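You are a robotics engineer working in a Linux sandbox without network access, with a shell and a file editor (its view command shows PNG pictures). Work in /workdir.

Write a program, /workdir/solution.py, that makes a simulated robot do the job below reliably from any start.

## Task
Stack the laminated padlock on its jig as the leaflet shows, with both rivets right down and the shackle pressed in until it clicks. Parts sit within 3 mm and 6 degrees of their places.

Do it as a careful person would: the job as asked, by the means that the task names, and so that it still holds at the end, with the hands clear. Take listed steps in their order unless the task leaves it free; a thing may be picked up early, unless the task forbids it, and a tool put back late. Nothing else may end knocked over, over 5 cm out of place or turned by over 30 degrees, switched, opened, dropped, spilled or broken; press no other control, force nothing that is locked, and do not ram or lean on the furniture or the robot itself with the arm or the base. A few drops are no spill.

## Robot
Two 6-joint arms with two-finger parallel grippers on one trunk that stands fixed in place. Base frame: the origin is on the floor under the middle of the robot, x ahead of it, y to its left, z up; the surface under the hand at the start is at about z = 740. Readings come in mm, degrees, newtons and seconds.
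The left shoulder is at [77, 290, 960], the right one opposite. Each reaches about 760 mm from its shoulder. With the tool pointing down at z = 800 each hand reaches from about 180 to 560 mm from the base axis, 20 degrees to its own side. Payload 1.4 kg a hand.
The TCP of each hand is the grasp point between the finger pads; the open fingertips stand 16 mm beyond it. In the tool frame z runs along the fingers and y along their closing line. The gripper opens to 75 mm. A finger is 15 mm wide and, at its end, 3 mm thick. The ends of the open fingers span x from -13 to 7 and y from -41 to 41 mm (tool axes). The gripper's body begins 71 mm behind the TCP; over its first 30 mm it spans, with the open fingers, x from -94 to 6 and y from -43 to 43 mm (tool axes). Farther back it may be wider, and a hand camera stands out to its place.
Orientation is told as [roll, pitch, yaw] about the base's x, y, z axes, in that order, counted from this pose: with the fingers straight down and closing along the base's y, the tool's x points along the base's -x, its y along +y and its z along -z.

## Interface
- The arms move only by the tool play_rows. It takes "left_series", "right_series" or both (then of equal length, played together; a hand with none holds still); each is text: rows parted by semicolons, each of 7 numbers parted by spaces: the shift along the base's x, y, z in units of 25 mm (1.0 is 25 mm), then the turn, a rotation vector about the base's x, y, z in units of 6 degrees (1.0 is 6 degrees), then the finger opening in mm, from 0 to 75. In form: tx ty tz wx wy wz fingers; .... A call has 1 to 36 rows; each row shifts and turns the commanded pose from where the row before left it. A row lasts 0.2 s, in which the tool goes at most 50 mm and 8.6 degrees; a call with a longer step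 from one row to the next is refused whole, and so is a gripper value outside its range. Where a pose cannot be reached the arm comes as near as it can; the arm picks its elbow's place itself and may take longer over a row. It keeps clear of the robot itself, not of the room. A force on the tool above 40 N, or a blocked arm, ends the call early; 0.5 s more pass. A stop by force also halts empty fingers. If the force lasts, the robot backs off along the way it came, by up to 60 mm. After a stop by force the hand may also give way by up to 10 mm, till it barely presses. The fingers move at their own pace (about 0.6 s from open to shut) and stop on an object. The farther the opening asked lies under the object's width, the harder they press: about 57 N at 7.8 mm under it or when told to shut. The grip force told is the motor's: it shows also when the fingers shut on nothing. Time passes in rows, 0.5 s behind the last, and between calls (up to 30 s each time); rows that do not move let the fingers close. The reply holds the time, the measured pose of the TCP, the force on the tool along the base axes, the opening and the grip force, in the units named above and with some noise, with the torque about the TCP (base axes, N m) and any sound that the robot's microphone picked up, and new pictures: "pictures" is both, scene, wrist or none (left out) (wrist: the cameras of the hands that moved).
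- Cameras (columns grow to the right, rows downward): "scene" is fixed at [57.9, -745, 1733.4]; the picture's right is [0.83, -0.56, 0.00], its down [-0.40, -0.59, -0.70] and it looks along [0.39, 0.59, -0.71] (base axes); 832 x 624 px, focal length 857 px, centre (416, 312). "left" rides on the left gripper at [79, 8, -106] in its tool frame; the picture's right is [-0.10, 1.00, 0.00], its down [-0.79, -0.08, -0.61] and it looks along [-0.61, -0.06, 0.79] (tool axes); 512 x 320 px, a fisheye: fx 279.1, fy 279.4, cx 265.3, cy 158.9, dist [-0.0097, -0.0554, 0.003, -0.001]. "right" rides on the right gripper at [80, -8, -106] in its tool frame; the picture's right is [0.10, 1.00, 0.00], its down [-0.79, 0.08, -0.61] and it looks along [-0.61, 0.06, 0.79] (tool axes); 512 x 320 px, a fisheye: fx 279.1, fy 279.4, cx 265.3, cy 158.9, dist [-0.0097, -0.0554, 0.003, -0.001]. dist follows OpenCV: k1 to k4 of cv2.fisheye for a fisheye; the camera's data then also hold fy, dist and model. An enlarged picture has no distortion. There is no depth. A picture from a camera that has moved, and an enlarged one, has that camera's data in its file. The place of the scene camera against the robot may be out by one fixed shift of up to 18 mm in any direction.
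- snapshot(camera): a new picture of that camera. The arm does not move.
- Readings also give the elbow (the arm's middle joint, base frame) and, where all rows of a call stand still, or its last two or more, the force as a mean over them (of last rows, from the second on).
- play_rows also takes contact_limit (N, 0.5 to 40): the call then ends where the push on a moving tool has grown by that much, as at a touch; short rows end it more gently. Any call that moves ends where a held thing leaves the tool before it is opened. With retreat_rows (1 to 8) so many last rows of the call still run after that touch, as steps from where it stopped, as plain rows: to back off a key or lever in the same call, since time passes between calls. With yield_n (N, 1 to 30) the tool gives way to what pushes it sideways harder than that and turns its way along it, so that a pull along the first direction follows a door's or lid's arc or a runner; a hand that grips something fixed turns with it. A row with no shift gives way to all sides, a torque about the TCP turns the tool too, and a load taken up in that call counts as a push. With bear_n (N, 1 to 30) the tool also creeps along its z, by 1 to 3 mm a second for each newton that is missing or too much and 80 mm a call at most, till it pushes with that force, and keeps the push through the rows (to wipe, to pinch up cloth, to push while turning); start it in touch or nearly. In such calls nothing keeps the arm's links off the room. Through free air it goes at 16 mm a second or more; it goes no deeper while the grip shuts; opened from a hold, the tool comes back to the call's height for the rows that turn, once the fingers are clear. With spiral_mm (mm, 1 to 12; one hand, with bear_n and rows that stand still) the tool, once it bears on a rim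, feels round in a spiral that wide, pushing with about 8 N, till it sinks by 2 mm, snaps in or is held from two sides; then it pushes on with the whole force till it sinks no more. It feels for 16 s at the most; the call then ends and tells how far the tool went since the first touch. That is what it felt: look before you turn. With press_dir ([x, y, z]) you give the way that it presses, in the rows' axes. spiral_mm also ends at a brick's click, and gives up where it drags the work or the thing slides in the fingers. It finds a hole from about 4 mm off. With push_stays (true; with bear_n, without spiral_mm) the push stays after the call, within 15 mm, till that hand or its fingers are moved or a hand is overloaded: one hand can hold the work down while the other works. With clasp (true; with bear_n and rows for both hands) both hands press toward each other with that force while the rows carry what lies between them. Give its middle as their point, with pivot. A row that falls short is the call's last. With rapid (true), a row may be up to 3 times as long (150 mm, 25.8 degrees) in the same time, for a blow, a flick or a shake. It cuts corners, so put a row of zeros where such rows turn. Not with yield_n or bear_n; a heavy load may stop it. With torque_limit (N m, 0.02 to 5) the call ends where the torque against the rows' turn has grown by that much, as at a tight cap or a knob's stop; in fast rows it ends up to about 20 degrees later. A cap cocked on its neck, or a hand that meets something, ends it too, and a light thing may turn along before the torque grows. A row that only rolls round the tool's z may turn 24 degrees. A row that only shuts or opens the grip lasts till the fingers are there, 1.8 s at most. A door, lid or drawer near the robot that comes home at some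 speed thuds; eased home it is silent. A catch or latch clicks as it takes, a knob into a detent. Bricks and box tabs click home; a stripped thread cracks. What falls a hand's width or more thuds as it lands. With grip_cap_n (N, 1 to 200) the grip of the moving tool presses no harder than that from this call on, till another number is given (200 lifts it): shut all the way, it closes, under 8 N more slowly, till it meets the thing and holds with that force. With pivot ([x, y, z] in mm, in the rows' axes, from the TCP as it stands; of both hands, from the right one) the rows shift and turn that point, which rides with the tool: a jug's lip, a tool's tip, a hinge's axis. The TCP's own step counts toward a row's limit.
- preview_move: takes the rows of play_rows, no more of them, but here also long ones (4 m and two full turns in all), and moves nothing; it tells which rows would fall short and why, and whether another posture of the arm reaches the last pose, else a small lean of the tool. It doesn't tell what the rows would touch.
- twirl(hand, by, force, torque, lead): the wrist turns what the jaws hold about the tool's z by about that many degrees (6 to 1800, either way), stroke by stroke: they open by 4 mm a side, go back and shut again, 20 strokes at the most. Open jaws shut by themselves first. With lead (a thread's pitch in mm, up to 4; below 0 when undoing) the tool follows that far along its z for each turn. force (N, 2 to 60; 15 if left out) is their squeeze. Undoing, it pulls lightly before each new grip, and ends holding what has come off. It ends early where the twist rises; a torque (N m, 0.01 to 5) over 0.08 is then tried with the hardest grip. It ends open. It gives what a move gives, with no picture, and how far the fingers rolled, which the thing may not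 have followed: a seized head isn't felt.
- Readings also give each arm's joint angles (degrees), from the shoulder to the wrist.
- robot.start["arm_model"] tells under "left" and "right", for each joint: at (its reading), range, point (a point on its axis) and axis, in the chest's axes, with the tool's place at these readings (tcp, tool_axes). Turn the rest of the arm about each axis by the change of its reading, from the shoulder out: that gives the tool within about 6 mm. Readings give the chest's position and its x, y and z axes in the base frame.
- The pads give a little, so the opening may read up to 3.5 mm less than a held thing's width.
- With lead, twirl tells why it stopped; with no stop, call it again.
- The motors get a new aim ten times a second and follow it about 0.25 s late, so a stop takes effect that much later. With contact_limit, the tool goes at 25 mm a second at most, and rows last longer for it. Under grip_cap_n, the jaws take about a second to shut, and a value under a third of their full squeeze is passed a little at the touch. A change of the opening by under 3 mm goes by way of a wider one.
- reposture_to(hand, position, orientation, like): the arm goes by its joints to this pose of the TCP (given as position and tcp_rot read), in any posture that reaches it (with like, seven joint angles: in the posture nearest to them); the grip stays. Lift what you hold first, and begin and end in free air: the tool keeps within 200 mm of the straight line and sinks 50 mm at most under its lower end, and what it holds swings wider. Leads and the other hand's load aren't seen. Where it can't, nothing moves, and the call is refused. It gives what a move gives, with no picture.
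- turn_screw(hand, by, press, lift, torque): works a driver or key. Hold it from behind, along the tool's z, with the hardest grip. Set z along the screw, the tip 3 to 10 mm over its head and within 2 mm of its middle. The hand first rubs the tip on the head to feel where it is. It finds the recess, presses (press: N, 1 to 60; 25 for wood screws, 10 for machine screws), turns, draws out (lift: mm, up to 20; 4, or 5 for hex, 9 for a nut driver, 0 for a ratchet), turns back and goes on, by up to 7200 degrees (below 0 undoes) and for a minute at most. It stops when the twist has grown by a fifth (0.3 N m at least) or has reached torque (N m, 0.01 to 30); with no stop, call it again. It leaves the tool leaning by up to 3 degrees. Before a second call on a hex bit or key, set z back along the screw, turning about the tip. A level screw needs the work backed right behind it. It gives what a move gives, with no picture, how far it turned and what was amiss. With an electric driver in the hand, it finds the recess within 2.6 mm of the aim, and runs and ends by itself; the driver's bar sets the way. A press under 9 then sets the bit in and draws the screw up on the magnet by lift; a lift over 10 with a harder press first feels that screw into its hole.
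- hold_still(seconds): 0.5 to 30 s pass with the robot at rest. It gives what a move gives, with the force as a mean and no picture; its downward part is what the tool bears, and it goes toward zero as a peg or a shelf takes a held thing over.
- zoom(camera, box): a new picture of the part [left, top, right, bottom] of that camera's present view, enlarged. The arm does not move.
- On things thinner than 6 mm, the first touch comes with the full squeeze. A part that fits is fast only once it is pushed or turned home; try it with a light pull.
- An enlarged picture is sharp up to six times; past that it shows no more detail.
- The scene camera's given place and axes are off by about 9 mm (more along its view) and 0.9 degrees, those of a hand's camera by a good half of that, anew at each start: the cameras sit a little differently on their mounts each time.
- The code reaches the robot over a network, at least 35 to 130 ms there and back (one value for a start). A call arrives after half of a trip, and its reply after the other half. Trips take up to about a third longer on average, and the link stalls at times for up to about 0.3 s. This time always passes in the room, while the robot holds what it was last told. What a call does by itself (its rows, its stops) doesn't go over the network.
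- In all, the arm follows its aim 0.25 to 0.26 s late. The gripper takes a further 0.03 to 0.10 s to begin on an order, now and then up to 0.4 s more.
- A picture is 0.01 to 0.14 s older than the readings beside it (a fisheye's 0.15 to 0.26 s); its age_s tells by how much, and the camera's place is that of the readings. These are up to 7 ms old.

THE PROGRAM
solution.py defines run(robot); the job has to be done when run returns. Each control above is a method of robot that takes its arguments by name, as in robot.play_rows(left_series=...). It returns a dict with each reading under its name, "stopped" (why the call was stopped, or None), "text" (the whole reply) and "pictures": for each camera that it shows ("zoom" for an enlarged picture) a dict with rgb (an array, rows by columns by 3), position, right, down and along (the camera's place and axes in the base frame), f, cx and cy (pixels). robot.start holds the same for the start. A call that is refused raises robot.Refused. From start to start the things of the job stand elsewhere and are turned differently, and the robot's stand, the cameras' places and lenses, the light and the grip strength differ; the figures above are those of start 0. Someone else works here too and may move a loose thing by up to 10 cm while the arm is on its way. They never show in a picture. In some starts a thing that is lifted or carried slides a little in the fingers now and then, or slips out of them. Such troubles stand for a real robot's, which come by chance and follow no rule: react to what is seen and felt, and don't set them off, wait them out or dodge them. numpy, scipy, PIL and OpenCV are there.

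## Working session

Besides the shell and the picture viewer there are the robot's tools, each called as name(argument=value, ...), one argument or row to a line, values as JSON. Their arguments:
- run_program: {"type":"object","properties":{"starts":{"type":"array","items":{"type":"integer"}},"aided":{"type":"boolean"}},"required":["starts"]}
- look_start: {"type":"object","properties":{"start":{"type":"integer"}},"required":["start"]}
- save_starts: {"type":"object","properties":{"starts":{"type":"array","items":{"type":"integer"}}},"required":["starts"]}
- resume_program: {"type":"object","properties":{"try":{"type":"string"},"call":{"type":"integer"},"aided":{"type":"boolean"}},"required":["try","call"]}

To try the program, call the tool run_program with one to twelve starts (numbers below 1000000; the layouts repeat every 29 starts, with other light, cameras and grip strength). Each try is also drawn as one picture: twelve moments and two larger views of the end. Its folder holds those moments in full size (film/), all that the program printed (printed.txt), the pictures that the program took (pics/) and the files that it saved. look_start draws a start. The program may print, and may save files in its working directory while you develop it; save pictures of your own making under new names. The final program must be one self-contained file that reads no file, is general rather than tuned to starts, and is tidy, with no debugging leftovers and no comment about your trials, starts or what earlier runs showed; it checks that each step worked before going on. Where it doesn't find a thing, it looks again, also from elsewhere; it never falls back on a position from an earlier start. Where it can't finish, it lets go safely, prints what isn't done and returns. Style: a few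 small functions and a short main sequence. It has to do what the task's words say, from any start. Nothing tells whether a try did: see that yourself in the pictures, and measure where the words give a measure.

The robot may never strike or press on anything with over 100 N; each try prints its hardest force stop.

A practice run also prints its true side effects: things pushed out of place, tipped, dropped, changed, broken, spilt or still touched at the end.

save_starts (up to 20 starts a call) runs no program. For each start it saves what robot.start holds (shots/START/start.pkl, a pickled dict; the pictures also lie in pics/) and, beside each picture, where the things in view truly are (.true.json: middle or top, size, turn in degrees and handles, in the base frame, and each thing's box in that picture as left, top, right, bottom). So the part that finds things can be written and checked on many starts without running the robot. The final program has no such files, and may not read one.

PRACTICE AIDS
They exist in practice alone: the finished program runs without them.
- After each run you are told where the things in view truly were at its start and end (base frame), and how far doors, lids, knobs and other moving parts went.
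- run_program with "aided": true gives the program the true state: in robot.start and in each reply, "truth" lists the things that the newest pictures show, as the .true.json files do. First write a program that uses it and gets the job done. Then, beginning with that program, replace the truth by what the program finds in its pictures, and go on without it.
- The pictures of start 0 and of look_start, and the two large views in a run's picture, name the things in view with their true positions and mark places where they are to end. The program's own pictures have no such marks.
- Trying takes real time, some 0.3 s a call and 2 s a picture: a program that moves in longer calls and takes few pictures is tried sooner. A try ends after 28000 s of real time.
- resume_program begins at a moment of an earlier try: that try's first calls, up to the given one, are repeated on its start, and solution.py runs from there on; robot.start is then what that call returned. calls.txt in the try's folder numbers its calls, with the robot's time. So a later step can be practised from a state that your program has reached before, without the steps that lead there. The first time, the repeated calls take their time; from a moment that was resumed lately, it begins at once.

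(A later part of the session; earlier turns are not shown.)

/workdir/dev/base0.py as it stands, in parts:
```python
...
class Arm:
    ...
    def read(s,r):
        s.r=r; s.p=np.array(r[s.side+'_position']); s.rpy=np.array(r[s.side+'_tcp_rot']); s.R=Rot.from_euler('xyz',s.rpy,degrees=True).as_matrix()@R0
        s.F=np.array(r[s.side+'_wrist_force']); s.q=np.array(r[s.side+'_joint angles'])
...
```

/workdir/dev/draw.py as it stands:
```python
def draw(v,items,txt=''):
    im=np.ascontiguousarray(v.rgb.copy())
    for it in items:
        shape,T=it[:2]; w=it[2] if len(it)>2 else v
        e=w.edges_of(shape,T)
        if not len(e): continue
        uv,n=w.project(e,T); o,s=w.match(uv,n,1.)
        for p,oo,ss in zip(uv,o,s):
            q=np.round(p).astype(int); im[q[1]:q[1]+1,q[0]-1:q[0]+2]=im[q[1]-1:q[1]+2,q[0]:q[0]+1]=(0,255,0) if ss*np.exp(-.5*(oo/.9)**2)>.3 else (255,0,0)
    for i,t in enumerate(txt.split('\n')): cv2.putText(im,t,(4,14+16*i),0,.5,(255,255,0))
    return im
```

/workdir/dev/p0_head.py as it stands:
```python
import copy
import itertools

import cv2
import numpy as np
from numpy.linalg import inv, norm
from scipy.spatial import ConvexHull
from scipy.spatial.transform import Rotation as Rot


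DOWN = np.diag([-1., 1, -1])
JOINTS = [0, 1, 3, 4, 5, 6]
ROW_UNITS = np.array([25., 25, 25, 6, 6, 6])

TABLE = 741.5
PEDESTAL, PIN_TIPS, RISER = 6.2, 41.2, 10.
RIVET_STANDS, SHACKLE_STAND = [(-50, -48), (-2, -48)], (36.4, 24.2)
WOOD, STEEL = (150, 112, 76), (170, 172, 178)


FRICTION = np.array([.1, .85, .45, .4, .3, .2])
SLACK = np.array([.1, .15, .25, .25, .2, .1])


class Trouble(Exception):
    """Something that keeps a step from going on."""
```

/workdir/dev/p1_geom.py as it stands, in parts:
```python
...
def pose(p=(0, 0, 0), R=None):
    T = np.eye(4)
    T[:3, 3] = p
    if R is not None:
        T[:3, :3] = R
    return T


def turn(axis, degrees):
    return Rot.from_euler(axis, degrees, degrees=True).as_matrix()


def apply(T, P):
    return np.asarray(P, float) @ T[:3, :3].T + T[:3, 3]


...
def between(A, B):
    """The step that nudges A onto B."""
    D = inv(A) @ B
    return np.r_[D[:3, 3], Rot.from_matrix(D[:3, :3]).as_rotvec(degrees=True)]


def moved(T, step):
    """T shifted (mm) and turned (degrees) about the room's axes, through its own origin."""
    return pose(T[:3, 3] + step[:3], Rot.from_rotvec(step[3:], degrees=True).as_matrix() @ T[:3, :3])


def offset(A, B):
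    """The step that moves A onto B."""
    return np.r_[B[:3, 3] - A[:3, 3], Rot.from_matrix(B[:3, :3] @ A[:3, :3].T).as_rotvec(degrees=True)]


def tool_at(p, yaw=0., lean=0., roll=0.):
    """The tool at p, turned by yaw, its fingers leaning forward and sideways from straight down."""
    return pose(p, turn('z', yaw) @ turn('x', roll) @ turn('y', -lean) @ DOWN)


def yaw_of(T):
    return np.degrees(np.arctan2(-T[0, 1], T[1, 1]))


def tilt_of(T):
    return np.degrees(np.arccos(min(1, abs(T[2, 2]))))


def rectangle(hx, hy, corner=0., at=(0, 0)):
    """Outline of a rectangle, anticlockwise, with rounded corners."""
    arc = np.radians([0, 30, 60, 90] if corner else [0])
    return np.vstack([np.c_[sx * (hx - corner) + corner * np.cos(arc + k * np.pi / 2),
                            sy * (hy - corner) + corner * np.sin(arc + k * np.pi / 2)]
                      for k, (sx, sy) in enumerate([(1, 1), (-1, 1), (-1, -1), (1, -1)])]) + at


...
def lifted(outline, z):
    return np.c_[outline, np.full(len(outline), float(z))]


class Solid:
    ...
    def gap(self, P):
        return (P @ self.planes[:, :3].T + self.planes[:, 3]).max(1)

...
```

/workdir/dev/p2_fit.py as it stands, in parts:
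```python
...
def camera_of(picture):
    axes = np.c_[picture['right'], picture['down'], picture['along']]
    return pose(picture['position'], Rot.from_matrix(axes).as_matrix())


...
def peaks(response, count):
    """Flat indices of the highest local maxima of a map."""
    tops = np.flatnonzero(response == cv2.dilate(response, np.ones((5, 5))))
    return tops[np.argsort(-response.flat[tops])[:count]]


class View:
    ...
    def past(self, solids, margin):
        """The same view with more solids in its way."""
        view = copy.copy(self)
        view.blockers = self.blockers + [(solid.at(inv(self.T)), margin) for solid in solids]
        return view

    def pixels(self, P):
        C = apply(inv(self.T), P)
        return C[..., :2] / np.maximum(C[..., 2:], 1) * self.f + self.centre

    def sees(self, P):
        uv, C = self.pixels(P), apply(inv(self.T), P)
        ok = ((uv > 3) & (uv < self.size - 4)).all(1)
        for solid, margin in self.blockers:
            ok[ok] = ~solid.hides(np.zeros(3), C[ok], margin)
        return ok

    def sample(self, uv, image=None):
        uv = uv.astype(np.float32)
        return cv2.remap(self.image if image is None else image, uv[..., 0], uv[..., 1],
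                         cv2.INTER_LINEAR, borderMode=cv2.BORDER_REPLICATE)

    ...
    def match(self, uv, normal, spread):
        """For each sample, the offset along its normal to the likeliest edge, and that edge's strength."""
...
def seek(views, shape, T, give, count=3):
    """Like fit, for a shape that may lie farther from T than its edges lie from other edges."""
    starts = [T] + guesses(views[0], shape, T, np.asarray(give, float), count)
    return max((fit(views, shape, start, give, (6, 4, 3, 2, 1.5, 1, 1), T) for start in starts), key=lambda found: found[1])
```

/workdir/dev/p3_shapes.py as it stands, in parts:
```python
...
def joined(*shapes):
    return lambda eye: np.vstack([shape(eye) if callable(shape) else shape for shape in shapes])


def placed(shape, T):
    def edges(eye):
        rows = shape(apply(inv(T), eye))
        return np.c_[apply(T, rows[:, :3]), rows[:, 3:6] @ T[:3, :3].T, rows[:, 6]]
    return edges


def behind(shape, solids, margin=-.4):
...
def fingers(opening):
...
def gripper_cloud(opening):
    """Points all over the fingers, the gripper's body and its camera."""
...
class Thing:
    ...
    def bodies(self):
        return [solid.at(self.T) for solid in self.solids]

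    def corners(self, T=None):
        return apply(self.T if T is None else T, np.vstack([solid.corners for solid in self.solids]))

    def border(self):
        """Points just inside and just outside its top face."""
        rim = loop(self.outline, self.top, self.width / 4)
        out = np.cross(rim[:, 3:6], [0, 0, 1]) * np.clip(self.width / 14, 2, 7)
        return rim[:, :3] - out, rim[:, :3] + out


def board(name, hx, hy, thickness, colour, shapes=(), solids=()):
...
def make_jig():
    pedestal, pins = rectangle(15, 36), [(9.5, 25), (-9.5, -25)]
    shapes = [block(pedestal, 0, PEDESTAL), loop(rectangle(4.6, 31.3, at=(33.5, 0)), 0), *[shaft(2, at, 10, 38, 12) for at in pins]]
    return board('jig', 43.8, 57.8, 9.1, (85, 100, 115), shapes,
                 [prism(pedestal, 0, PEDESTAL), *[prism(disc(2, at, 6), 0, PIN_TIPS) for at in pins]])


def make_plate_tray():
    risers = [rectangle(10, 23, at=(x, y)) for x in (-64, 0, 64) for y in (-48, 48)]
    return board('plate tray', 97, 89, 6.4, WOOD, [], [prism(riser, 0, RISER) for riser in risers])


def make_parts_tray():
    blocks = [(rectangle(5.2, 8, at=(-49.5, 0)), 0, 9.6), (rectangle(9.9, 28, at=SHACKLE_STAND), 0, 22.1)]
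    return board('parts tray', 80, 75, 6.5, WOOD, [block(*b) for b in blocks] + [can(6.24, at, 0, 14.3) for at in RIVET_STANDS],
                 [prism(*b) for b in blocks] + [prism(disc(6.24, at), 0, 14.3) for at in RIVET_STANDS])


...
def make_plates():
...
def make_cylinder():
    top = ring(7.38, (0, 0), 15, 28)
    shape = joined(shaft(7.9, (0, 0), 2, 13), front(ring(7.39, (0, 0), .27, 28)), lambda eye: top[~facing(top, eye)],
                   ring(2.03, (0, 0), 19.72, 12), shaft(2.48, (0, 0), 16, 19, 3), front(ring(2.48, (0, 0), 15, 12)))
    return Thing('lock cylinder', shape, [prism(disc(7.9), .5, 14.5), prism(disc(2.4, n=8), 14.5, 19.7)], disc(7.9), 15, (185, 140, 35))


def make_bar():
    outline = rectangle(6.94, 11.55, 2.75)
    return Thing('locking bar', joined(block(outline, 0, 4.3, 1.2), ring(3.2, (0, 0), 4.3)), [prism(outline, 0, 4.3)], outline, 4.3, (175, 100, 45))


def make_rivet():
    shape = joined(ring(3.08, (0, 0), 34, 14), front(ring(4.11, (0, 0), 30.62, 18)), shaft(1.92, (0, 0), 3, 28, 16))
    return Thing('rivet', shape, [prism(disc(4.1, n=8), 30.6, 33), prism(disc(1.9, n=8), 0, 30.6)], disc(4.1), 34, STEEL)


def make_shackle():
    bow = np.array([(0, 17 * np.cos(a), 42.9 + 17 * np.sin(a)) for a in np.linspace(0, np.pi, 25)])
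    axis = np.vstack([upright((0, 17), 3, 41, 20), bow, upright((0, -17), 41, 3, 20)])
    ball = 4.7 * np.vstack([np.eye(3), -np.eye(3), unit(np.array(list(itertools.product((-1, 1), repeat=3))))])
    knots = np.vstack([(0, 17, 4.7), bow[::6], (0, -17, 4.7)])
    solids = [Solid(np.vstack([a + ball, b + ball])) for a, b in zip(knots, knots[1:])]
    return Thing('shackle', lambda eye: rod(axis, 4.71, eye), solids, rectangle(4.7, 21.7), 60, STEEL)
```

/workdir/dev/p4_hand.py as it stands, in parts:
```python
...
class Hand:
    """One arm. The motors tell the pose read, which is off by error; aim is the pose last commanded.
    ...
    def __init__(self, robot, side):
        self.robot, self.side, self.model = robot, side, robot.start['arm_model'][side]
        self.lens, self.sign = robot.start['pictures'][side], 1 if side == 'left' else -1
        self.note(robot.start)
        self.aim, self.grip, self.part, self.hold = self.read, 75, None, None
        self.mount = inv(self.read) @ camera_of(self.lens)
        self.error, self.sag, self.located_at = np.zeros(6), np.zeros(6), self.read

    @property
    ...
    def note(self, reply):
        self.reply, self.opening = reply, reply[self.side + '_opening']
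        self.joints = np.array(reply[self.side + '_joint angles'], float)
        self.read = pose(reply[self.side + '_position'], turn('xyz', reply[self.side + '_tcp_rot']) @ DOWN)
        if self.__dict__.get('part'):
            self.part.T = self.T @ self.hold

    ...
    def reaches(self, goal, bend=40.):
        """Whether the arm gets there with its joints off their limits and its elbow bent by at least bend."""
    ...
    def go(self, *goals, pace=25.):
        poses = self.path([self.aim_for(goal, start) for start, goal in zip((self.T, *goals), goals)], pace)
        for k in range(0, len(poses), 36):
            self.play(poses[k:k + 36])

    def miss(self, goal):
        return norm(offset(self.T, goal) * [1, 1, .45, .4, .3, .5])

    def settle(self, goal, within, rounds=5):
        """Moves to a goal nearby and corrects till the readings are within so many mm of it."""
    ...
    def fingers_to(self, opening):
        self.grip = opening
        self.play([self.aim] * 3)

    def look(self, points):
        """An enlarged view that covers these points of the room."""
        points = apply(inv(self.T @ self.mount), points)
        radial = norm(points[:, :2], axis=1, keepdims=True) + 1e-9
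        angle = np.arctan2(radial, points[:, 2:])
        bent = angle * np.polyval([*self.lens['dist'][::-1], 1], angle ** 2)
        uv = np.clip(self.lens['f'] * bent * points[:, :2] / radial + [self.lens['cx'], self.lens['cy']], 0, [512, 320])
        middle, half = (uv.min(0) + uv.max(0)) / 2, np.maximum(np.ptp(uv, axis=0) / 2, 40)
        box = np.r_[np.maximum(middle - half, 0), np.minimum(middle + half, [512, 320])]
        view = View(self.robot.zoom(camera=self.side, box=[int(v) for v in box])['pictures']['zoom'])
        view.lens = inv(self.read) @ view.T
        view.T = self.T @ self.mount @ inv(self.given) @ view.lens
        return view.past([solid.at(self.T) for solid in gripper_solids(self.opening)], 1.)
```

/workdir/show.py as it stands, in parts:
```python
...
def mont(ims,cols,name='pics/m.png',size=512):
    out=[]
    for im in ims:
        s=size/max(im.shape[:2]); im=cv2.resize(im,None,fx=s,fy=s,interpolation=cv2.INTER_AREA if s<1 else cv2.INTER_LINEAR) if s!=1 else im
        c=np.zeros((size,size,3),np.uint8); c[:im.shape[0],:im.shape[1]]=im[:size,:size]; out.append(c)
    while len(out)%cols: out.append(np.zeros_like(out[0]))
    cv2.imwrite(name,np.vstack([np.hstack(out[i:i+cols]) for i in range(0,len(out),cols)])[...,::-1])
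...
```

```bash
cd /workdir && python - <<'E'
s=open('dev/p4_hand.py').read()
s=s.replace('''        self.note(robot.start)
        self.aim, self.grip, self.part, self.hold = self.read, 75, None, None
        self.mount = inv(self.read) @ camera_of(self.lens)
        self.error, self.sag, self.located_at = np.zeros(6), np.zeros(6), self.read
''','''        self.grip, self.part, self.hold = 75, None, None
        self.error, self.sag, self.skew = np.zeros(6), np.zeros(6), pose()
        self.note(robot.start)
        self.aim = self.located_at = self.read
        self.mount = inv(self.read) @ camera_of(self.lens)
''')
s=s.replace("if self.__dict__.get('part'):","if self.part:")
s=s.replace("points = apply(inv(self.T @ self.mount), points)","points = apply(inv(self.T @ self.skew @ self.mount), points)")
s=s.replace('''        view.lens = inv(self.read) @ view.T
        view.T = self.T @ self.mount @ inv(self.given) @ view.lens
''','''        view.T = self.T @ self.skew @ inv(self.read) @ view.T
''')
s+='''
    def calibrate(self):
        """Finds how the camera sits on the gripper from a view of the open fingers."""
        for _ in range(3):
            view = self.look(apply(self.T, [(6, y, z) for y in (-65, 65) for z in (-30, 30)]))
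            view.blockers = []
            T, quality = seek([view], fingers(75), self.T, [6, 6, 6, .35, .35, .35], 6)
            show(view, [(fingers(75), T)], 'self %.2f' % quality, between(self.T, T))  #D
            if quality > .55:
                self.skew = inv(T) @ self.T @ self.skew
                return
            self.go(moved(self.T, np.array([10, 25 * self.sign, -10, 0, 0, 0])))
        raise Trouble(f'the {self.side} camera does not show its fingers')

    def correct(self, view, seen, true):
        """Takes in that what the view shows at the pose seen is at the pose true."""
        self.error, self.located_at = offset(self.read, true @ inv(seen) @ self.T), self.read
        view.T = true @ inv(seen) @ view.T
        self.note(self.reply)
'''
open('dev/p4_hand.py','w').write(s)
E
cat > dev/p5_spot.py <<'E'


# ---------------------------------------------------------------- finding things

def bodies_of(things):
    return [body for thing in things for body in thing.bodies()]


def box_about(p, hx, hy):
    return lifted(rectangle(hx, hy, at=p[:2]), p[2])


def colour_matches(view, thing, level, middle, reach):
    """Level poses within reach of middle at which the thing's top face stands out by its colour."""
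    pitch = np.clip(thing.width / 14, 1.5, 3)
    n = 2 * int(reach / pitch) + 1
    grid = np.stack(np.meshgrid(*[(np.arange(n) - n // 2) * pitch] * 2), -1).reshape(-1, 2) + middle[:2]
    P = lifted(grid, level + thing.top)
    shade = view.sample(view.pixels(P).reshape(n, n, 2)) - thing.colour
    grey = shade.mean(2, keepdims=True)
    unlike = ((shade - grey) ** 2).sum(2) / (.12 + .2 * thing.colour.std()) ** 2 + (grey[..., 0] / .45) ** 2
    plan = np.float32(np.where(view.sees(P).reshape(n, n), np.exp(-.5 * unlike), .15))
    yaws, maps = [0] if thing.round else np.arange(-85, 91, 5), []
    for yaw in yaws:
        shifts = np.round(np.array(thing.border()) @ turn('z', yaw).T / pitch).astype(int)
        pad = np.abs(shifts).max()
        padded = np.pad(plan, pad, constant_values=.15)
        inside, outside = [sum(padded[pad + y:, pad + x:][:n, :n] for x, y, _ in shift) / len(shift) for shift in shifts]
        maps.append(inside - outside)
    best, response = np.argmax(maps, 0), np.max(maps, 0)
    return [(response.flat[k], pose([*grid[k], level], turn('z', yaws[best.flat[k]]))) for k in peaks(response, 6)]


def rests(thing, T, solids):
    """Whether something bears the thing at T, and nothing else is in its place."""
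    under, within = apply(T, [(0, 0, -1.5)]), apply(T, lifted(.5 * thing.outline, 2.5))
    borne = under[0, 2] < TABLE or any(solid.gap(under)[0] < 2 for solid in solids)
    return borne and all(solid.gap(within).min() > 0 for solid in solids)


def best_fit(view, thing, starts, give):
    return max([seek([view], thing.shape, T, give, 2) for T in starts] or [(None, 0)], key=lambda found: found[1])
E
cat > dev/p6_bench.py <<'E'


class Bench:
    """The two hands and all that is known about the things before them."""

    def __init__(self, robot):
        self.left, self.right = Hand(robot, 'left'), Hand(robot, 'right')
        self.jig, self.plate_tray, self.parts_tray = make_jig(), make_plate_tray(), make_parts_tray()
        self.plates = make_plates()
        self.smalls = [make_rivet(), make_rivet(), make_shackle(), make_cylinder(), make_bar()]
        self.stands = dict(zip(self.smalls, [*RIVET_STANDS, SHACKLE_STAND]))
        self.things = [self.jig, self.plate_tray, self.parts_tray, *self.plates, *self.smalls]

    def known(self, but=None):
        return [thing for thing in self.things if thing.T is not None and thing is not but]

    def near(self, point, reach, but=None):
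        return [thing for thing in self.known(but) if norm(thing.T[:2, 3] - point[:2]) < reach + thing.length * .6]

    def lookouts(self, hand):
        """Takes the hand from one lookout over its side of the table to the next."""
        y = 50 if hand is self.left else -130
        for dx, dy, lean in ((0, 0, 15), (0, 60, 15), (0, -60, 20), (-70, 0, 10), (50, 0, 30)):
            self.travel(hand, tool_at((424 + dx, y + dy * hand.sign, 950), 0, lean))
            yield np.array([515, y + dy * hand.sign, TABLE])

    def find_board(self, hand, view, board, middle):
        """Finds a board anywhere in the view and sets the hand's error by it."""
        starts = [T for _, T in colour_matches(view, board, board.level, middle, 230)[:3]]
        T, quality = best_fit(view, board, starts, [6, 6, 10, 3, 3, 3])
        show(view, [(board.shape, T)], f'{board.name} {quality:.2f}', between(pose(), T))  #D
        if quality < SURE:
            return False
        if board.T is None:
            board.T = pose([*T[:2, 3], board.level], turn('z', yaw_of(T)))
        hand.correct(view, T, board.T)
        return True

    def find_part(self, view, part, middle, reach):
        """Finds a part in its stand, or lying within reach of middle."""
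        solids = bodies_of(self.near(middle, reach, part))
        if part in self.stands:
            starts, give = [self.parts_tray.T @ pose([*self.stands[part], 0])], [1, 1, .5, 2.5, 2.5, 0 if part.round else 2]
        else:
            levels = (TABLE, self.parts_tray.level, self.parts_tray.level + RISER)
            matches = [m for level in levels for m in colour_matches(view, part, level, middle, reach) if rests(part, m[1], solids)]
            matches.sort(key=lambda match: -match[0])
            starts, give = [T for response, T in matches[:4] if response > .5 * matches[0][0]], [2, 2, .1, 0, 0, 0 if part.round else 5]
        view = view.past(solids, -.8)
        T, quality = best_fit(view, part, starts, give)
        if starts and quality < SURE and not part.round:
            T, quality = best_fit(view, part, starts, [3, 3, 3, 15, 15, 10])
        show(view, [(part.shape, T)] if starts else [], f'{part.name} {quality:.2f}', between(pose(), T) if starts else '', len(starts), truth(part, T))  #D
        part.T = T if quality > FAIR else None
        return part.T is not None

    def survey(self, hand, tray, parts):
        """Finds the jig, a tray and the parts that belong on it."""
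        for part in parts:
            part.T = None
        for middle in self.lookouts(hand):
            view = hand.look(box_about(middle, 120, 190))
            if self.find_board(hand, view, self.jig, middle) & self.find_board(hand, view, tray, middle):
                view = hand.look(box_about(tray.T[:3, 3], tray.width / 2 + 10, tray.length / 2 + 10))
                self.locate(hand, view, [tray])
                if all([self.find_part(view, part, tray.T[:3, 3], 150) for part in parts if part.T is None]):
                    return
        raise Trouble('not found: ' + ', '.join(thing.name for thing in (self.jig, tray, *parts) if thing.T is None))

    def locate(self, hand, view, things):
        """Sets the hand's error by known things in the view."""
        tool, doubt = hand.T, 1.2 + min(norm(offset(hand.located_at, hand.read) * [1, 1, 1, 3, 3, 3]) / 25, 6)
        shape = behind(joined(*[placed(thing.shape, thing.T) for thing in things]), bodies_of(things))
        edges = placed(shape, inv(tool))(apply(inv(tool), view.T[:3, 3]))
        clear = view.past(hand.part.bodies(), 1.5) if hand.part else view
        T, quality = seek([clear], lambda eye: edges, tool, doubt * np.array([1, 1, 1, .3, .3, .3]))
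        view.drawn = getattr(view, 'drawn', []) + [(lambda eye: edges, T, copy.copy(clear))]; log(' locate %.2f doubt %.1f' % (quality, doubt), offset(T, tool), 'error', hand.error)  #D
        if quality > FAIR:
            hand.correct(view, T, tool)
        return quality > FAIR

    def refit(self, view, part, tight, loose):
        """The part's pose near where it was thought to be; it takes a clearly better fit to believe a large change."""
        view = view.past(bodies_of(self.near(part.T[:3, 3], 60, part)), -.4)
        spin = [1, 1, 1, 1, 1, not part.round]
        T, quality = seek([view], part.shape, part.T, np.multiply(tight, spin), 1)
        far, better = seek([view], part.shape, part.T, np.multiply(loose, spin))
        log(' refit', part.name, '%.2f' % quality, between(part.T, T), '%.2f' % better, between(part.T, far))  #D
        T, quality = (far, better) if better > quality + .06 else (T, quality)
        view.drawn = getattr(view, 'drawn', []) + [(part.shape, T, copy.copy(view))]; DRAWN[:] = view.drawn[-1:]  #D
        return T if quality > FAIR else None

    def watch(self, hand, part, goal):
        """Looks at a part and at the pose goal; renews the hand's error and the part's pose."""
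        view = hand.look(np.vstack([part.corners(), part.corners(goal), box_about(goal[:3, 3], 22, 40)]))
        if hand.part:
            T = self.refit(view, part, [.7, .3, .7, .5, 1.2, .4], [3, 1, 3, 2, 8, 1.5])
            if T is not None:
                hand.hold, part.T = inv(hand.T) @ T, T
        located = self.locate(hand, view, self.near(goal[:3, 3], 70, hand.part))
        if not hand.part:
            T = self.refit(view, part, [1, 1, .1, .2, .2, 1.5], [4, 4, 2, 5, 5, 6])
            part.T = part.T if T is None else T
        show(view, DRAWN + view.drawn, part.name, 'at', between(goal, part.T), truth(part, part.T))  #D
        if T is None or not located:
            raise Trouble(f'the {part.name} is not seen where it should be')

    def travel(self, hand, goal):
        """Takes the hand to goal, over all that stands between."""
        start, load = hand.T, np.vstack([gripper_cloud(hand.grip)[8:], *([hand.part.corners(hand.hold)] if hand.part else [])])
        line = np.linspace(start[:3, 3], goal[:3, 3], 8)
        top = max([thing.corners()[:, 2].max() for p in line for thing in self.near(p, 60, hand.part)] + [TABLE]) + 22
        over = [moved(T, np.eye(6)[2] * max(0, top - apply(T, load)[:, 2].min())) for T in (start, goal)]
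        if not all(hand.reaches(T, 20) for T in (over[1], goal)):
            raise Trouble(f'the {hand.side} arm cannot reach {goal[:3, 3].round()}')
        hand.go(*[T for T, end in zip(over, (start, goal)) if T[2, 3] > end[2, 3] + 1], goal)
E
cat > dev/p7_work.py <<'E'


# ---------------------------------------------------------------- handling the parts

def raised(T, height):
    return moved(T, np.eye(6)[2] * height)


def grasp_pose(part, yaw, lean, foot):
    """The tool's pose in the part's axes, its fingertips foot above the part's base."""
    T = tool_at((0, 0, 0), yaw, lean)
    T[:3, 3] = turn('z', yaw) @ [-6 * (1 - abs(lean) / 45), 0, foot] - apply(T, (6, 0, 16))
    return T


def plan_grasp(bench, hand, step):
    """The grasp and opening that both poses of the part allow and that keep clearest of its neighbours."""
    part, seat, plans = step.part, step.seat(), []
    solids = bodies_of(bench.near(part.T[:3, 3], 110, part))
    level = pose(part.T[:3, 3], part.T[:3, :3] @ turn('z', -yaw_of(part.T)))
    for yaw, lean, slack in itertools.product((0, 25, -25, 50, -50, 75, -75) if part.round else (0,), range(5, 50, 5), (11, 6)):
        T = level @ pose(R=turn('z', yaw)) if part.round else part.T
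        grasp, opening = grasp_pose(part, 0, lean, step.foot), min(part.length + slack, 75)
        cloud = apply(T @ grasp, gripper_cloud(opening))
        room = min(solid.gap(cloud).min() for solid in solids)
        plans.append((abs(lean - 20) / 10 + abs(yaw) / 25 + (11 - slack) / 5 + 3 * max(0, 4 - room), T, grasp, opening))
    for cost, T, grasp, opening in sorted(plans, key=lambda plan: plan[0]):
        if all(hand.reaches(raised(end @ grasp, height), bend) for end in (T, seat) for height, bend in ((0, 45), (60, 35))):
            log('plan', part.name, 'cost %.1f' % cost, 'lean %.0f' % tilt_of(grasp), 'yaw %.0f' % yaw_of(T), opening)  #D
            part.T = T
            return grasp, opening
    raise Trouble(f'the {part.name} is out of reach')


def pick(bench, hand, step):
    part = step.part
    grasp, hand.grip = plan_grasp(bench, hand, step)
    clear = part.corners()[:, 2].max() - part.T[2, 3] - step.foot
    bench.travel(hand, raised(part.T @ grasp, clear + 25))
    for height, within in ((clear + 6, 2.), (0, .7), (0, .7), (0, .7)):
        bench.watch(hand, part, part.T)
        if hand.miss(part.T @ grasp) < 1:
            break
        hand.settle(raised(part.T @ grasp, height), within)
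    hold = inv(hand.T) @ part.T
    hand.fingers_to(0)
    log('gripped', hand.opening, between(part.T @ grasp, hand.T))  #D
    if not -4.5 < hand.opening - part.length < 1.5:
        raise Trouble(f'the {part.name} was not gripped')
    hand.part, hand.hold = part, moved(hold, np.eye(6)[1] * -hold[1, 3])


def insert(bench, hand, step):
    """Lines the part up over its seat and lowers it till it is nearly home."""
    part, seat = step.part, step.seat()

    def over(height):
        return raised(seat, height) @ inv(hand.hold)

    def height():
        return between(seat, part.T)[2]

    bench.travel(hand, over(step.mouth + 22))
    for _ in range(6):
        for _ in range(5):
            bench.watch(hand, part, seat)
            if hand.miss(over(step.mouth + 3.5)) < .75:
                break
            hand.settle(over(step.mouth + 3.5), .5)
        hand.go(over(max(step.mouth - 7, 0)), pace=6.)
        bench.watch(hand, part, seat)
        if height() < step.mouth - 2.5:
            break
        hand.go(over(step.mouth + 6))
    else:
        raise Trouble(f'the {part.name} does not go in')
    for _ in range(5):
        if height() < step.drop + 1:
            break
        hand.go(over(max(step.drop - 1, height() - 15)), pace=6.)
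    log('release at', between(seat, part.T))  #D


def release(bench, hand, step):
    hand.part = None
    hand.fingers_to(min(step.part.length + 9, 75))
    hand.go(raised(hand.T, 25), pace=8.)
    step.part.T = step.seat()
    bench.watch(hand, step.part, step.seat())


class Step:
    """A part and its seat: at the place at on the thing guide.

    mouth is the height over the seat at which it begins to go in, foot that of the fingertips over its base,
    drop the height from which it may be let go."""

    def __init__(self, part, guide, at, mouth, foot, drop):
        self.part, self.guide, self.at, self.mouth, self.foot, self.drop = part, guide, at, mouth, foot, drop

    def seat(self):
        return pose(apply(self.guide.T, self.at), turn('z', yaw_of(self.guide.T)))


def leaflet(bench):
    plates = [Step(plate, bench.jig, (0, 0, PEDESTAL + 5 * k), PIN_TIPS - PEDESTAL - 5 * k, -1, 2) for k, plate in enumerate(bench.plates)]
    first, second, shackle, cylinder, bar = bench.smalls
    core, latch, cover = [bench.plates[k] for k in (1, 4, 5)]
    return [*plates[:2], Step(cylinder, core, (0, 0, 0), 5, 7, .5), *plates[2:5], Step(bar, latch, (0, 0, 0), 5, 1.2, 1.5), plates[5],
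            Step(first, cover, (-9.5, 25, -25), 30, 29, 2), Step(second, cover, (9.5, -25, -25), 30, 29, 2),
            Step(shackle, cover, (0, 0, -20), 25, 32, 0)]


def park(bench, hand):
    bench.travel(hand, tool_at((380, 230 * hand.sign, 900), 0, 15))


def run(robot):
    bench = Bench(robot)
    steps = leaflet(bench)
    if not resume(bench, robot):  #D
      for hand in (bench.left, bench.right):
        hand.calibrate()
      for hand, tray, parts in ((bench.left, bench.plate_tray, bench.plates), (bench.right, bench.parts_tray, bench.smalls)):
        bench.survey(hand, tray, parts)
        park(bench, hand)
    for k, step in enumerate(steps):
        if checkpoint(bench, k): continue  #D
        hand, other = (bench.left, bench.right) if step.part in bench.plates else (bench.right, bench.left)
        if abs(other.T[1, 3]) < 200:
            park(bench, other)
        pick(bench, hand, step)
        insert(bench, hand, step)
        release(bench, hand, step)
E
cat >> dev/p0_head.py <<'E'
E
sed -i 's/^FRICTION = /SURE, FAIR = .55, .42\nFRICTION = /' dev/p0_head.py
cat > dev/dbg.py <<'E'

import pickle, time, traceback, os
np.set_printoptions(precision=2, suppress=True, linewidth=220, floatmode='fixed')
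STATE = dict(n=0, calls=0, robot=None, first=0, truth={}); DRAWN = []; LOGF = open('log.txt', 'w'); SHOTS = []
def log(*a):
    print(f"[{STATE['calls']}]", *a, file=LOGF, flush=True)
def sound(reply):
    return ' '.join(l for l in reply['text'].split('\n') if 'sound' in l.lower() or 'click' in l.lower() or 'heard' in l.lower())
def truth(part, T):
    c = [t for t in STATE['truth'].get('now', []) if t['name'] == part.name]
    if not c or T is None: return ''
    t = min(c, key=lambda t: norm(np.array(t['centre'][:2]) - T[:2, 3]))
    return f"TRUE {t['centre']} yaw {t['yaw']} tilt {t['tilt']} z {t['foot_top_z']}"
def show(view, items, title, *more):
    log('PIC', STATE['n'], title, *more)
    cv2.imwrite(f"v{STATE['n']:03d}.jpg", draw(view, items, f"{STATE['n']} {title}")[..., ::-1], [cv2.IMWRITE_JPEG_QUALITY, 92]); STATE['n'] += 1
def snapshot_state(bench):
    return dict(things=[t.T for t in bench.things], hands=[{k: (bench.things.index(v) if k == 'part' and v else v) for k, v in h.__dict__.items() if k not in ('robot', 'reply')} for h in (bench.left, bench.right)])
def checkpoint(bench, k):
    if k < STATE['first']: return True
    if k >= STOP: raise SystemExit
    log('=== STEP', k, 'cpu %.0f' % time.process_time(), 't', bench.left.reply['t'], bench.right.reply['t']); pickle.dump((k, snapshot_state(bench), robot_start()), open(f'state{k}.pkl', 'wb'))
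def robot_start():
    return {k: v for k, v in STATE['robot'].start.items()}
def resume(bench, robot):
    if not RESUME: return False
    k, s, _ = pickle.load(open(RESUME, 'rb')); STATE['first'] = k
    for t, T in zip(bench.things, s['things']): t.T = T
    for h, d in zip((bench.left, bench.right), s['hands']):
        h.__dict__.update(d); h.part = None if d['part'] is None else bench.things[d['part']]
    return True
class Spy:
    def __init__(self, robot):
        self.robot, self.start, self.Refused = robot, robot.start, robot.Refused
        if RESUME: self.start = pickle.load(open(RESUME, 'rb'))[2]
    def __getattr__(self, name):
        def call(**k):
            r = getattr(self.robot, name)(**k); STATE['calls'] += 1
            if r.get('truth'): STATE['truth']['now'] = r['truth']['things'] if isinstance(r['truth'], dict) else r['truth']
            return r
        return call
real_run = run
def run(robot):
    STATE['robot'] = Spy(robot)
    try: real_run(STATE['robot'])
    except SystemExit: pass
    except Exception:
        log(traceback.format_exc()); print(traceback.format_exc()[-600:])
    log('END cpu %.0f' % time.process_time())
E
cat > build.sh <<'E'
#!/bin/bash
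# build.sh [STOP] [RESUME]  -> development build;  build.sh final -> clean build
cd /workdir
P="dev/p0_head.py dev/p1_geom.py dev/p2_fit.py dev/p3_shapes.py dev/p4_hand.py dev/p5_spot.py dev/p6_bench.py dev/p7_work.py"
if [ "$1" = final ]; then cat $P | grep -v '#D$' > solution.py
else (cat $P dev/draw.py; echo "STOP, RESUME = ${1:-99}, '${2:-}'"; cat dev/dbg.py) > solution.py; fi
python -m py_compile solution.py && wc -l solution.py
E
chmod +x build.sh && ./build.sh 2
cat > v.py <<'E'
import sys,cv2,glob,numpy as np
from show import mont
run=glob.glob(f'runs/{sys.argv[1]}*')[0]; idx=[]
for a in sys.argv[3:]:
    idx+=list(range(int(a.split('-')[0]),int(a.split('-')[-1])+1))
ims=[cv2.imread(f'{run}/v{i:03d}.jpg') for i in idx]; ims=[i[...,::-1] for i in ims if i is not None]
mont(ims,int(sys.argv[2]),size=min(700,2000//int(sys.argv[2])))
E
```

```text
958 solution.py
```

run_program(
  starts=[1],
  aided=true,
)

```text
start 1: the program ran to its end; ended at 118 s after 116 calls; force stops 0; side effects: none; picture: runs/014_start1/film.png
truly, at the start (base frame, mm): keyhole plate middle [462.0, 70.0, 760.0], turned -90.0 degrees; core plate middle [465.0, 165.0, 760.0], turned -93.0 degrees; core plate middle [588.0, 75.0, 760.0], turned -86.0 degrees; core plate middle [526.0, 166.0, 760.0], turned -90.0 degrees; latch plate middle [590.0, 166.0, 760.0], turned -90.0 degrees; shackle plate middle [525.0, 64.0, 760.0], turned -89.0 degrees; lock cylinder middle [510.0, -208.0, 758.0], turned -99.0 degrees; locking bar middle [513.0, -165.0, 750.0], turned -88.0 degrees; rivet middle [476.0, -255.0, 765.0], turned -90.0 degrees; rivet middle [524.0, -255.0, 765.0], turned -90.0 degrees; shackle middle [562.0, -184.0, 780.0], turned -90.0 degrees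; lock case middle [458.0, -384.0, 761.0], turned -86.0 degrees; dead bolt middle [536.0, -374.0, 757.0], turned -90.0 degrees; cover plate middle [608.0, -384.0, 759.0], turned -90.0 degrees; bolt keep middle [536.0, -458.0, 758.0], turned -90.0 degrees
truly, at the end (base frame, mm): keyhole plate middle [506.0, -47.0, 758.0], turned -90.0 degrees; core plate middle [465.0, 165.0, 760.0], turned -93.0 degrees; core plate middle [506.0, -47.0, 763.0], turned -89.0 degrees; core plate middle [526.0, 166.0, 760.0], turned -90.0 degrees; latch plate middle [590.0, 166.0, 760.0], turned -90.0 degrees; shackle plate middle [525.0, 64.0, 760.0], turned -89.0 degrees; lock cylinder middle [510.0, -208.0, 758.0], turned -99.0 degrees; locking bar middle [513.0, -165.0, 750.0], turned -88.0 degrees; rivet middle [476.0, -255.0, 765.0], turned -90.0 degrees; rivet middle [524.0, -255.0, 765.0], turned -90.0 degrees; shackle middle [562.0, -184.0, 780.0], turned -90.0 degrees; padlock leaflet middle [741.0, -89.0, 873.0], turned -93.0 degrees; lock case middle [458.0, -384.0, 761.0], turned -86.0 degrees; dead bolt middle [536.0, -374.0, 757.0], turned -90.0 degrees; cover plate middle [608.0, -384.0, 759.0], turned -90.0 degrees; bolt keep middle [536.0, -458.0, 758.0], turned -90.0 degrees
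```

```bash
cd /workdir && grep -v "  play" runs/014_start1/log.txt | cut -c1-190; python v.py 014 5 20-39
```

```text
[1] PIC 0 self 0.85 [-1.84 -2.59  3.32  0.38  0.26 -0.30]
[2] PIC 1 self 0.79 [-4.21 -3.27  7.36 -0.05 -0.07  0.14]
[4] PIC 2 jig 0.73 [506.01 -73.11 762.57  -4.99  -2.38  -1.35]
[4] PIC 3 plate tray 0.78 [527.94  90.73 752.05   0.13   1.30  -1.45]
[5]  locate 0.83 doubt 1.2 [ 1.09 -0.30  0.09 -0.10 -0.04 -0.00] error [  3.58 -16.42  -5.29   4.87   1.02  -0.05]
[5] PIC 4 keyhole plate 0.70 [463.50  44.94 758.00   0.00  -0.00  -1.49] 1 TRUE [462.0, 70.0, 760.0] yaw -90.0 tilt 0 z [758.0, 763.0]
[5] PIC 5 core plate 0.71 [588.36  46.34 758.00  -0.00  -0.00   1.84] 4 TRUE [588.0, 75.0, 760.0] yaw -86.0 tilt 0 z [758.0, 763.0]
[5] PIC 6 core plate 0.68 [468.57 139.19 758.00  -0.00  -0.00  -4.53] 3 TRUE [465.0, 165.0, 760.0] yaw -93.0 tilt 0 z [758.0, 763.0]
[5] PIC 7 core plate 0.66 [529.72 138.28 758.00   0.00  -0.00  -1.45] 1 TRUE [526.0, 166.0, 760.0] yaw -90.0 tilt 0 z [758.0, 763.0]
[5] PIC 8 latch plate 0.68 [592.98 137.06 758.00  -0.00  -0.00  -1.67] 1 TRUE [590.0, 166.0, 760.0] yaw -90.0 tilt 0 z [758.0, 763.0]
[5] PIC 9 shackle plate 0.67 [525.82  37.86 757.99   0.00   0.00  -0.57] 2 TRUE [525.0, 64.0, 760.0] yaw -89.0 tilt 0 z [758.0, 763.0]
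[8] PIC 10 jig 0.73 [508.22 -47.87 750.29  -0.06  -1.32   0.06]
[8] PIC 11 parts tray 0.80 [ 522.60 -233.18  747.01    0.11    0.76   -1.35]
[9]  locate 0.78 doubt 1.2 [-0.44  0.39  0.03 -0.04 -0.11  0.01] error [ -2.39 -22.90   1.60  -0.03   0.55  -1.52]
[9] PIC 12 rivet 0.58 [ 471.55 -280.08  748.02    0.04    0.10   -1.35] 1 TRUE [476.0, -255.0, 765.0] yaw -90.0 tilt 0 z [748.0, 782.0]
[9] PIC 13 rivet 0.50 [ 519.53 -281.23  748.03   -0.02    0.18   -1.35] 1 TRUE [524.0, -255.0, 765.0] yaw -90.0 tilt 0 z [748.0, 782.0]
[9] PIC 14 shackle 0.67 [ 559.66 -210.21  748.10    1.57    0.12   -1.70] 1 TRUE [562.0, -184.0, 780.0] yaw -90.0 tilt 3 z [746.0, 813.0]
[9] PIC 15 lock cylinder 0.70 [ 507.14 -233.48  748.01    0.00    0.00    0.00] 2 TRUE [510.0, -208.0, 758.0] yaw -99.0 tilt 0 z [748.0, 768.0]
[9] PIC 16 locking bar 0.71 [ 511.25 -190.95  748.00    0.00   -0.00    0.34] 2 TRUE [513.0, -165.0, 750.0] yaw -88.0 tilt 0 z [748.0, 753.0]
[10] === STEP 0 cpu 6 t 8.9 14.7
[10] plan keyhole plate cost 0.5 lean 25 yaw -1 75.0
[12]  locate 0.67 doubt 7.1 [ 0.89  0.76 -0.03 -0.37  0.93  0.82] error [  4.67 -16.72  -5.20   4.78   0.98  -0.05]
[12]  refit keyhole plate 0.81 [-0.04  0.01  0.02  0.04  0.02 -0.02] 0.82 [-0.16  0.03  0.13  0.13  0.09  0.08]
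[12] PIC 17 keyhole plate at [-0.04  0.01  0.02  0.04  0.02 -0.02] TRUE [462.0, 70.0, 760.0] yaw -90.0 tilt 0 z [758.0, 763.0]
[13]  settle 1 [ 0.58  0.81 -0.52 -0.34  0.27  0.27] sag [0.00 0.00 0.00 0.00 0.00 0.00]
[14]  locate 0.70 doubt 2.1 [ 0.16  0.58  0.01 -0.17 -0.06 -0.04] error [  5.55 -15.94  -5.26   4.40   1.95   0.72]
[14]  refit keyhole plate 0.81 [-0.03  0.00  0.01 -0.02  0.01 -0.02] 0.81 [-0.06  0.01  0.04 -0.03  0.04 -0.04]
[14] PIC 18 keyhole plate at [-0.03  0.00  0.01 -0.02  0.01 -0.02] TRUE [462.0, 70.0, 760.0] yaw -90.0 tilt 0 z [758.0, 763.0]
[17]  settle 3 [-0.44  0.18  0.27  0.04  0.11  0.11] sag [ 0.05  0.12 -0.28  0.22  0.04 -0.03]
[18]  locate 0.68 doubt 1.7 [ 0.23  0.24  0.40  0.02 -0.08 -0.05] error [  5.71 -15.36  -5.25   4.23   1.89   0.68]
[18]  refit keyhole plate 0.80 [ 0.01  0.00 -0.00  0.01 -0.05  0.02] 0.80 [ 0.03 -0.00 -0.01  0.03 -0.08  0.05]
[18] PIC 19 keyhole plate at [ 0.01  0.00 -0.00  0.01 -0.05  0.02] TRUE [462.0, 70.0, 760.0] yaw -90.0 tilt 0 z [758.0, 763.0]
[19] gripped 62.8 [-0.90  0.14 -0.77  0.04  0.08 -0.02]
[21]  refit keyhole plate 0.83 [ 0.67  0.10 -0.06 -0.00  0.19  0.04] 0.83 [ 0.76  0.10 -0.11 -0.01  0.15  0.04]
[21]  locate 0.77 doubt 6.5 [-2.48  2.29 -1.54  0.64 -0.26 -0.20] error [  5.94 -15.12  -4.85   4.24   1.81   0.64]
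[21] PIC 20 keyhole plate at [-6.38  3.68 50.47  1.18  1.35 -0.15] TRUE [501.0, -45.0, 811.0] yaw -90.0 tilt 1 z [807.0, 814.0]
[26]  settle 4 [-0.59 -0.41 -0.72  0.06  0.10  0.00] sag [ 0.05 -0.02 -0.61  0.09  0.10 -0.11]
[27]  refit keyhole plate 0.84 [-0.24  0.03 -0.24 -0.04  0.01 -0.00] 0.84 [-0.25  0.03 -0.23 -0.05  0.02 -0.01]
[27]  locate 0.76 doubt 1.8 [ 1.13 -2.32  1.15 -0.21 -0.08  0.07] error [  3.48 -12.80  -6.37   4.89   1.54   0.46]
[27] PIC 21 keyhole plate at [ 0.36 -2.71 38.69 -0.19  0.02  0.06] TRUE [506.0, -50.0, 797.0] yaw -90.0 tilt 1 z [794.0, 800.0]
[32]  settle 4 [-1.40 -0.67 -2.01 -0.02  0.24 -0.03] sag [-0.02 -0.47 -0.26 -0.12  0.19 -0.25]
[33]  refit keyhole plate 0.82 [ 0.02 -0.19 -0.11  0.06 -0.00 -0.03] 0.82 [ 0.05 -0.19 -0.12  0.05 -0.01 -0.05]
[33]  locate 0.76 doubt 1.3 [-0.16  0.04 -0.56  0.03  0.06 -0.01] error [  4.61 -15.11  -5.22   4.68   1.46   0.52]
[33] PIC 22 keyhole plate at [-1.61 -0.86 35.80  0.07  0.30 -0.08] TRUE [504.0, -48.0, 794.0] yaw -90.0 tilt 0 z [791.0, 797.0]
[38]  settle 4 [-1.24  0.36  0.82  0.17  0.19  0.05] sag [-0.07 -0.64 -0.24 -0.16  0.24 -0.15]
[39]  refit keyhole plate 0.84 [ 0.22  0.45 -0.03 -0.06  0.02  0.02] 0.84 [ 0.23  0.46 -0.04 -0.06  0.01  0.02]
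[39]  locate 0.76 doubt 1.4 [-0.63 -1.04  0.09 -0.01 -0.01 -0.12] error [  4.45 -15.08  -5.78   4.71   1.52   0.51]
[39] PIC 23 keyhole plate at [-1.69 -0.24 39.37  0.10  0.20 -0.05] TRUE [504.0, -47.0, 798.0] yaw -90.0 tilt 0 z [795.0, 800.0]
[44]  settle 4 [ 0.16 -0.22  1.09 -0.08 -0.00 -0.05] sag [-0.13 -0.57 -0.06 -0.32  0.28 -0.19]
[45]  refit keyhole plate 0.83 [-0.19 -0.39  0.03  0.04  0.02  0.01] 0.83 [-0.20 -0.40  0.03  0.05  0.03  0.01]
[45]  locate 0.77 doubt 1.3 [-0.32 -0.36  0.55 -0.02 -0.01 -0.04] error [  3.82 -16.12  -5.68   4.71   1.51   0.39]
[45] PIC 24 keyhole plate at [-0.33 -1.01 40.17 -0.05  0.01 -0.08] TRUE [505.0, -48.0, 798.0] yaw -90.0 tilt 1 z [796.0, 801.0]
[50]  settle 4 [-1.56  0.72 -2.03  0.30  0.20  0.00] sag [-0.18 -0.53 -0.12 -0.25  0.27 -0.12]
[52]  refit keyhole plate 0.81 [ 0.14  0.30 -0.26 -0.04  0.01  0.02] 0.81 [ 0.18  0.31 -0.29 -0.05 -0.01  0.01]
[52]  locate 0.71 doubt 1.7 [-0.11 -0.33  0.49 -0.00 -0.07  0.01] error [  3.50 -16.48  -5.13   4.69   1.49   0.35]
[52] PIC 25 keyhole plate at [ 0.59 -0.15 28.33 -0.18 -0.36 -0.12] TRUE [506.0, -47.0, 787.0] yaw -90.0 tilt 1 z [784.0, 790.0]
[55] release at [-0.08  0.08  2.71 -0.09 -0.17  0.04]
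[58]  locate 0.55 doubt 1.3 [ 0.10 -0.10 -2.27 -0.18 -0.34  0.09] error [  3.38 -16.81  -4.64   4.68   1.42   0.37]
[58]  refit keyhole plate 0.69 [ 0.08  0.13 -0.05 -0.03  0.07  0.14] 0.79 [ 0.83  0.17 -0.72 -0.05 -0.14  0.08]
[58] PIC 26 keyhole plate at [ 0.83  0.17 -0.72 -0.05 -0.14  0.08] TRUE [506.0, -47.0, 758.0] yaw -90.0 tilt 0 z [756.0, 761.0]
[58] === STEP 1 cpu 10 t 61.4 14.7
[58] plan core plate cost 0.5 lean 25 yaw 2 75.0
[60]  locate 0.81 doubt 7.1 [-4.34 -5.94  0.42 -0.32  1.53  0.02] error [  3.50 -16.91  -6.91   4.50   1.08   0.47]
[60]  refit core plate 0.82 [ 0.02  0.01 -0.02  0.06  0.09  0.15] 0.83 [ 0.04  0.01 -0.05  0.23  0.17  0.31]
[60] PIC 27 core plate at [ 0.02  0.01 -0.02  0.06  0.09  0.15] TRUE [588.0, 75.0, 760.0] yaw -86.0 tilt 0 z [758.0, 763.0]
[61]  settle 1 [ 1.46 -0.74 -0.57  0.22 -0.08  0.14] sag [-0.18 -0.53 -0.12 -0.25  0.27 -0.12]
[62]  locate 0.82 doubt 2.3 [-0.38 -0.95 -0.71 -0.11  0.17 -0.09] error [ -0.82 -22.85  -6.35   4.19   2.62   0.43]
[62]  refit core plate 0.82 [ 0.01 -0.01 -0.00  0.05  0.01  0.13] 0.82 [ 0.00 -0.01  0.00  0.13  0.02  0.23]
[62] PIC 28 core plate at [ 0.01 -0.01 -0.00  0.05  0.01  0.13] TRUE [588.0, 75.0, 760.0] yaw -86.0 tilt 0 z [758.0, 763.0]
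[67]  settle 4 [-1.64  1.14 -4.48  0.05  0.26  0.14] sag [-0.19 -0.65  0.42 -0.34  0.27 -0.11]
[68]  locate 0.83 doubt 1.8 [ 0.83 -0.08  0.49 -0.04 -0.13 -0.06] error [ -1.20 -23.80  -7.06   4.08   2.78   0.33]
[68]  refit core plate 0.82 [-0.01 -0.01  0.01 -0.00 -0.04  0.05] 0.82 [-0.00 -0.01  0.01 -0.00 -0.06  0.05]
[68] PIC 29 core plate at [-0.01 -0.01  0.01 -0.00 -0.04  0.05] TRUE [588.0, 75.0, 760.0] yaw -86.0 tilt 0 z [758.0, 763.0]
[73]  settle 4 [ 0.41  0.67 -0.79  0.12 -0.13  0.05] sag [-0.08 -0.62  0.26 -0.25  0.23 -0.08]
[74]  locate 0.82 doubt 1.3 [ 0.74  1.13  0.00 -0.05 -0.00  0.13] error [ -0.37 -23.88  -6.56   4.04   2.65   0.28]
[74]  refit core plate 0.81 [-0.00 -0.00  0.00 -0.01  0.00  0.02] 0.81 [-0.01 -0.00  0.00 -0.02  0.01  0.00]
[74] PIC 30 core plate at [-0.00 -0.00  0.00 -0.01  0.00  0.02] TRUE [588.0, 75.0, 760.0] yaw -86.0 tilt 0 z [758.0, 763.0]
[76]  settle 2 [ 0.25  0.30 -0.29  0.07 -0.13  0.06] sag [-0.08 -0.63  0.22 -0.24  0.18 -0.09]
[77] gripped 63.0 [-1.01 -1.04  0.46  0.37 -0.34 -0.10]
[79]  refit core plate 0.73 [-0.63  0.35  0.10 -0.03  0.10  0.19] 0.73 [-0.74  0.38  0.17  0.11  0.14  0.41]
[79]  locate 0.65 doubt 7.2 [ 3.95  6.90  1.07  0.63 -1.35  0.16] error [  0.37 -22.75  -6.56   3.98   2.65   0.41]
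[79] PIC 31 core plate at [ 4.40  9.28 52.31  0.75 -1.20  0.28] TRUE [510.0, -38.0, 816.0] yaw -90.0 tilt 2 z [812.0, 819.0]
[84]  settle 4 [ 0.50 -0.65 -0.46 -0.10 -0.20 -0.03] sag [ 0.06 -0.60  0.06 -0.29  0.01 -0.02]
[85]  refit core plate 0.76 [-0.45 -0.27  0.17  0.08 -0.14  0.13] 0.76 [-0.51 -0.26  0.20  0.17 -0.12  0.27]
[85]  locate 0.65 doubt 2.1 [ 1.15  1.28 -0.95 -0.02 -0.43  0.16] error [  4.27 -15.85  -5.32   4.60   1.30   0.63]
[85] PIC 32 core plate at [ 1.36  0.38 32.30 -0.03 -0.77  0.25] TRUE [507.0, -46.0, 796.0] yaw -90.0 tilt 0 z [794.0, 799.0]
[90]  settle 4 [ 0.26  1.04 -2.74  0.03  0.15  0.07] sag [ 0.05 -0.48  0.01 -0.35  0.10 -0.05]
[91]  refit core plate 0.76 [ 0.28  0.31 -0.14  0.03  0.10  0.08] 0.76 [ 0.28  0.31 -0.14  0.08  0.10  0.17]
[91]  locate 0.67 doubt 1.3 [-1.53 -1.35 -0.02 -0.02 -0.05 -0.25] error [  5.43 -14.57  -6.26   4.57   0.88   0.81]
[91] PIC 33 core plate at [-1.02 -0.03 30.59  0.03  0.19 -0.11] TRUE [504.0, -47.0, 795.0] yaw -90.0 tilt 1 z [792.0, 798.0]
[96]  settle 4 [-2.07  0.89 -4.50  0.22  0.28  0.09] sag [ 0.04 -0.44 -0.17 -0.31  0.17 -0.03]
[97]  refit core plate 0.75 [ 0.15 -0.07  0.12  0.06  0.04  0.07] 0.75 [ 0.15 -0.07  0.13  0.10  0.04  0.13]
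[97]  locate 0.65 doubt 1.3 [ 0.53 -0.02  0.17 -0.06  0.08  0.03] error [  3.89 -15.91  -6.29   4.55   0.82   0.55]
[97] PIC 34 core plate at [-1.51  0.81 29.28  0.21  0.41  0.18] TRUE [504.0, -46.0, 793.0] yaw -90.0 tilt 1 z [791.0, 796.0]
[102]  settle 4 [ 0.32  0.38 -5.20  0.22  0.11  0.06] sag [-0.03 -0.39 -0.11 -0.28  0.02 -0.12]
[103]  refit core plate 0.72 [-0.08 -0.11  0.06  0.05 -0.08 -0.00] 0.72 [-0.08 -0.11  0.06  0.05 -0.08  0.01]
[103]  locate 0.44 doubt 1.3 [-0.71 -0.91  5.76 -0.37 -0.72 -0.05] error [  4.42 -15.93  -6.11   4.49   0.91   0.58]
[103] PIC 35 core plate at [-0.36 -0.66 34.15 -0.09 -0.69  0.00] TRUE [505.0, -47.0, 792.0] yaw -90.0 tilt 1 z [789.0, 795.0]
[108]  settle 4 [ 0.64 -0.72 -0.59 -0.11 -0.19  0.04] sag [-0.09 -0.66  0.11 -0.12 -0.07 -0.17]
[110]  refit core plate 0.76 [-0.09 -0.07 -0.05 -0.01 -0.01  0.05] 0.76 [-0.10 -0.07 -0.04  0.01 -0.00  0.09]
[110]  locate 0.65 doubt 1.5 [-0.17  0.58 -4.61  0.31  0.34 -0.15] error [  3.64 -16.80  -0.36   4.11   0.19   0.55]
[110] PIC 36 core plate at [ 0.44 -0.24 22.86  0.09  0.05 -0.12] TRUE [506.0, -47.0, 787.0] yaw -90.0 tilt 1 z [784.0, 790.0]
[113] release at [ 0.15  0.13  2.86  0.01 -0.05 -0.07]
[116]  locate 0.60 doubt 1.5 [-0.46  0.05 -1.70  0.14  0.41 -0.48] error [  3.44 -16.19  -4.96   4.42   0.52   0.38]
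[116]  refit core plate 0.79 [ 0.12  0.03 -0.04  0.01 -0.14  0.11] 0.81 [ 0.35  0.02 -0.21 -0.03 -0.40  0.02]
[116] PIC 37 core plate at [ 0.12  0.03 -0.04  0.01 -0.14  0.11] TRUE [506.0, -47.0, 763.0] yaw -89.0 tilt 0 z [761.0, 766.0]
[116] END cpu 14[ WARN:0@0.051] global loadsave.cpp:275 findDecoder imread_('runs/014_start1/v038.jpg'): can't open/read file: check file path/integrity
[ WARN:0@0.051] global loadsave.cpp:275 findDecoder imread_('runs/014_start1/v039.jpg'): can't open/read file: check file path/integrity
```

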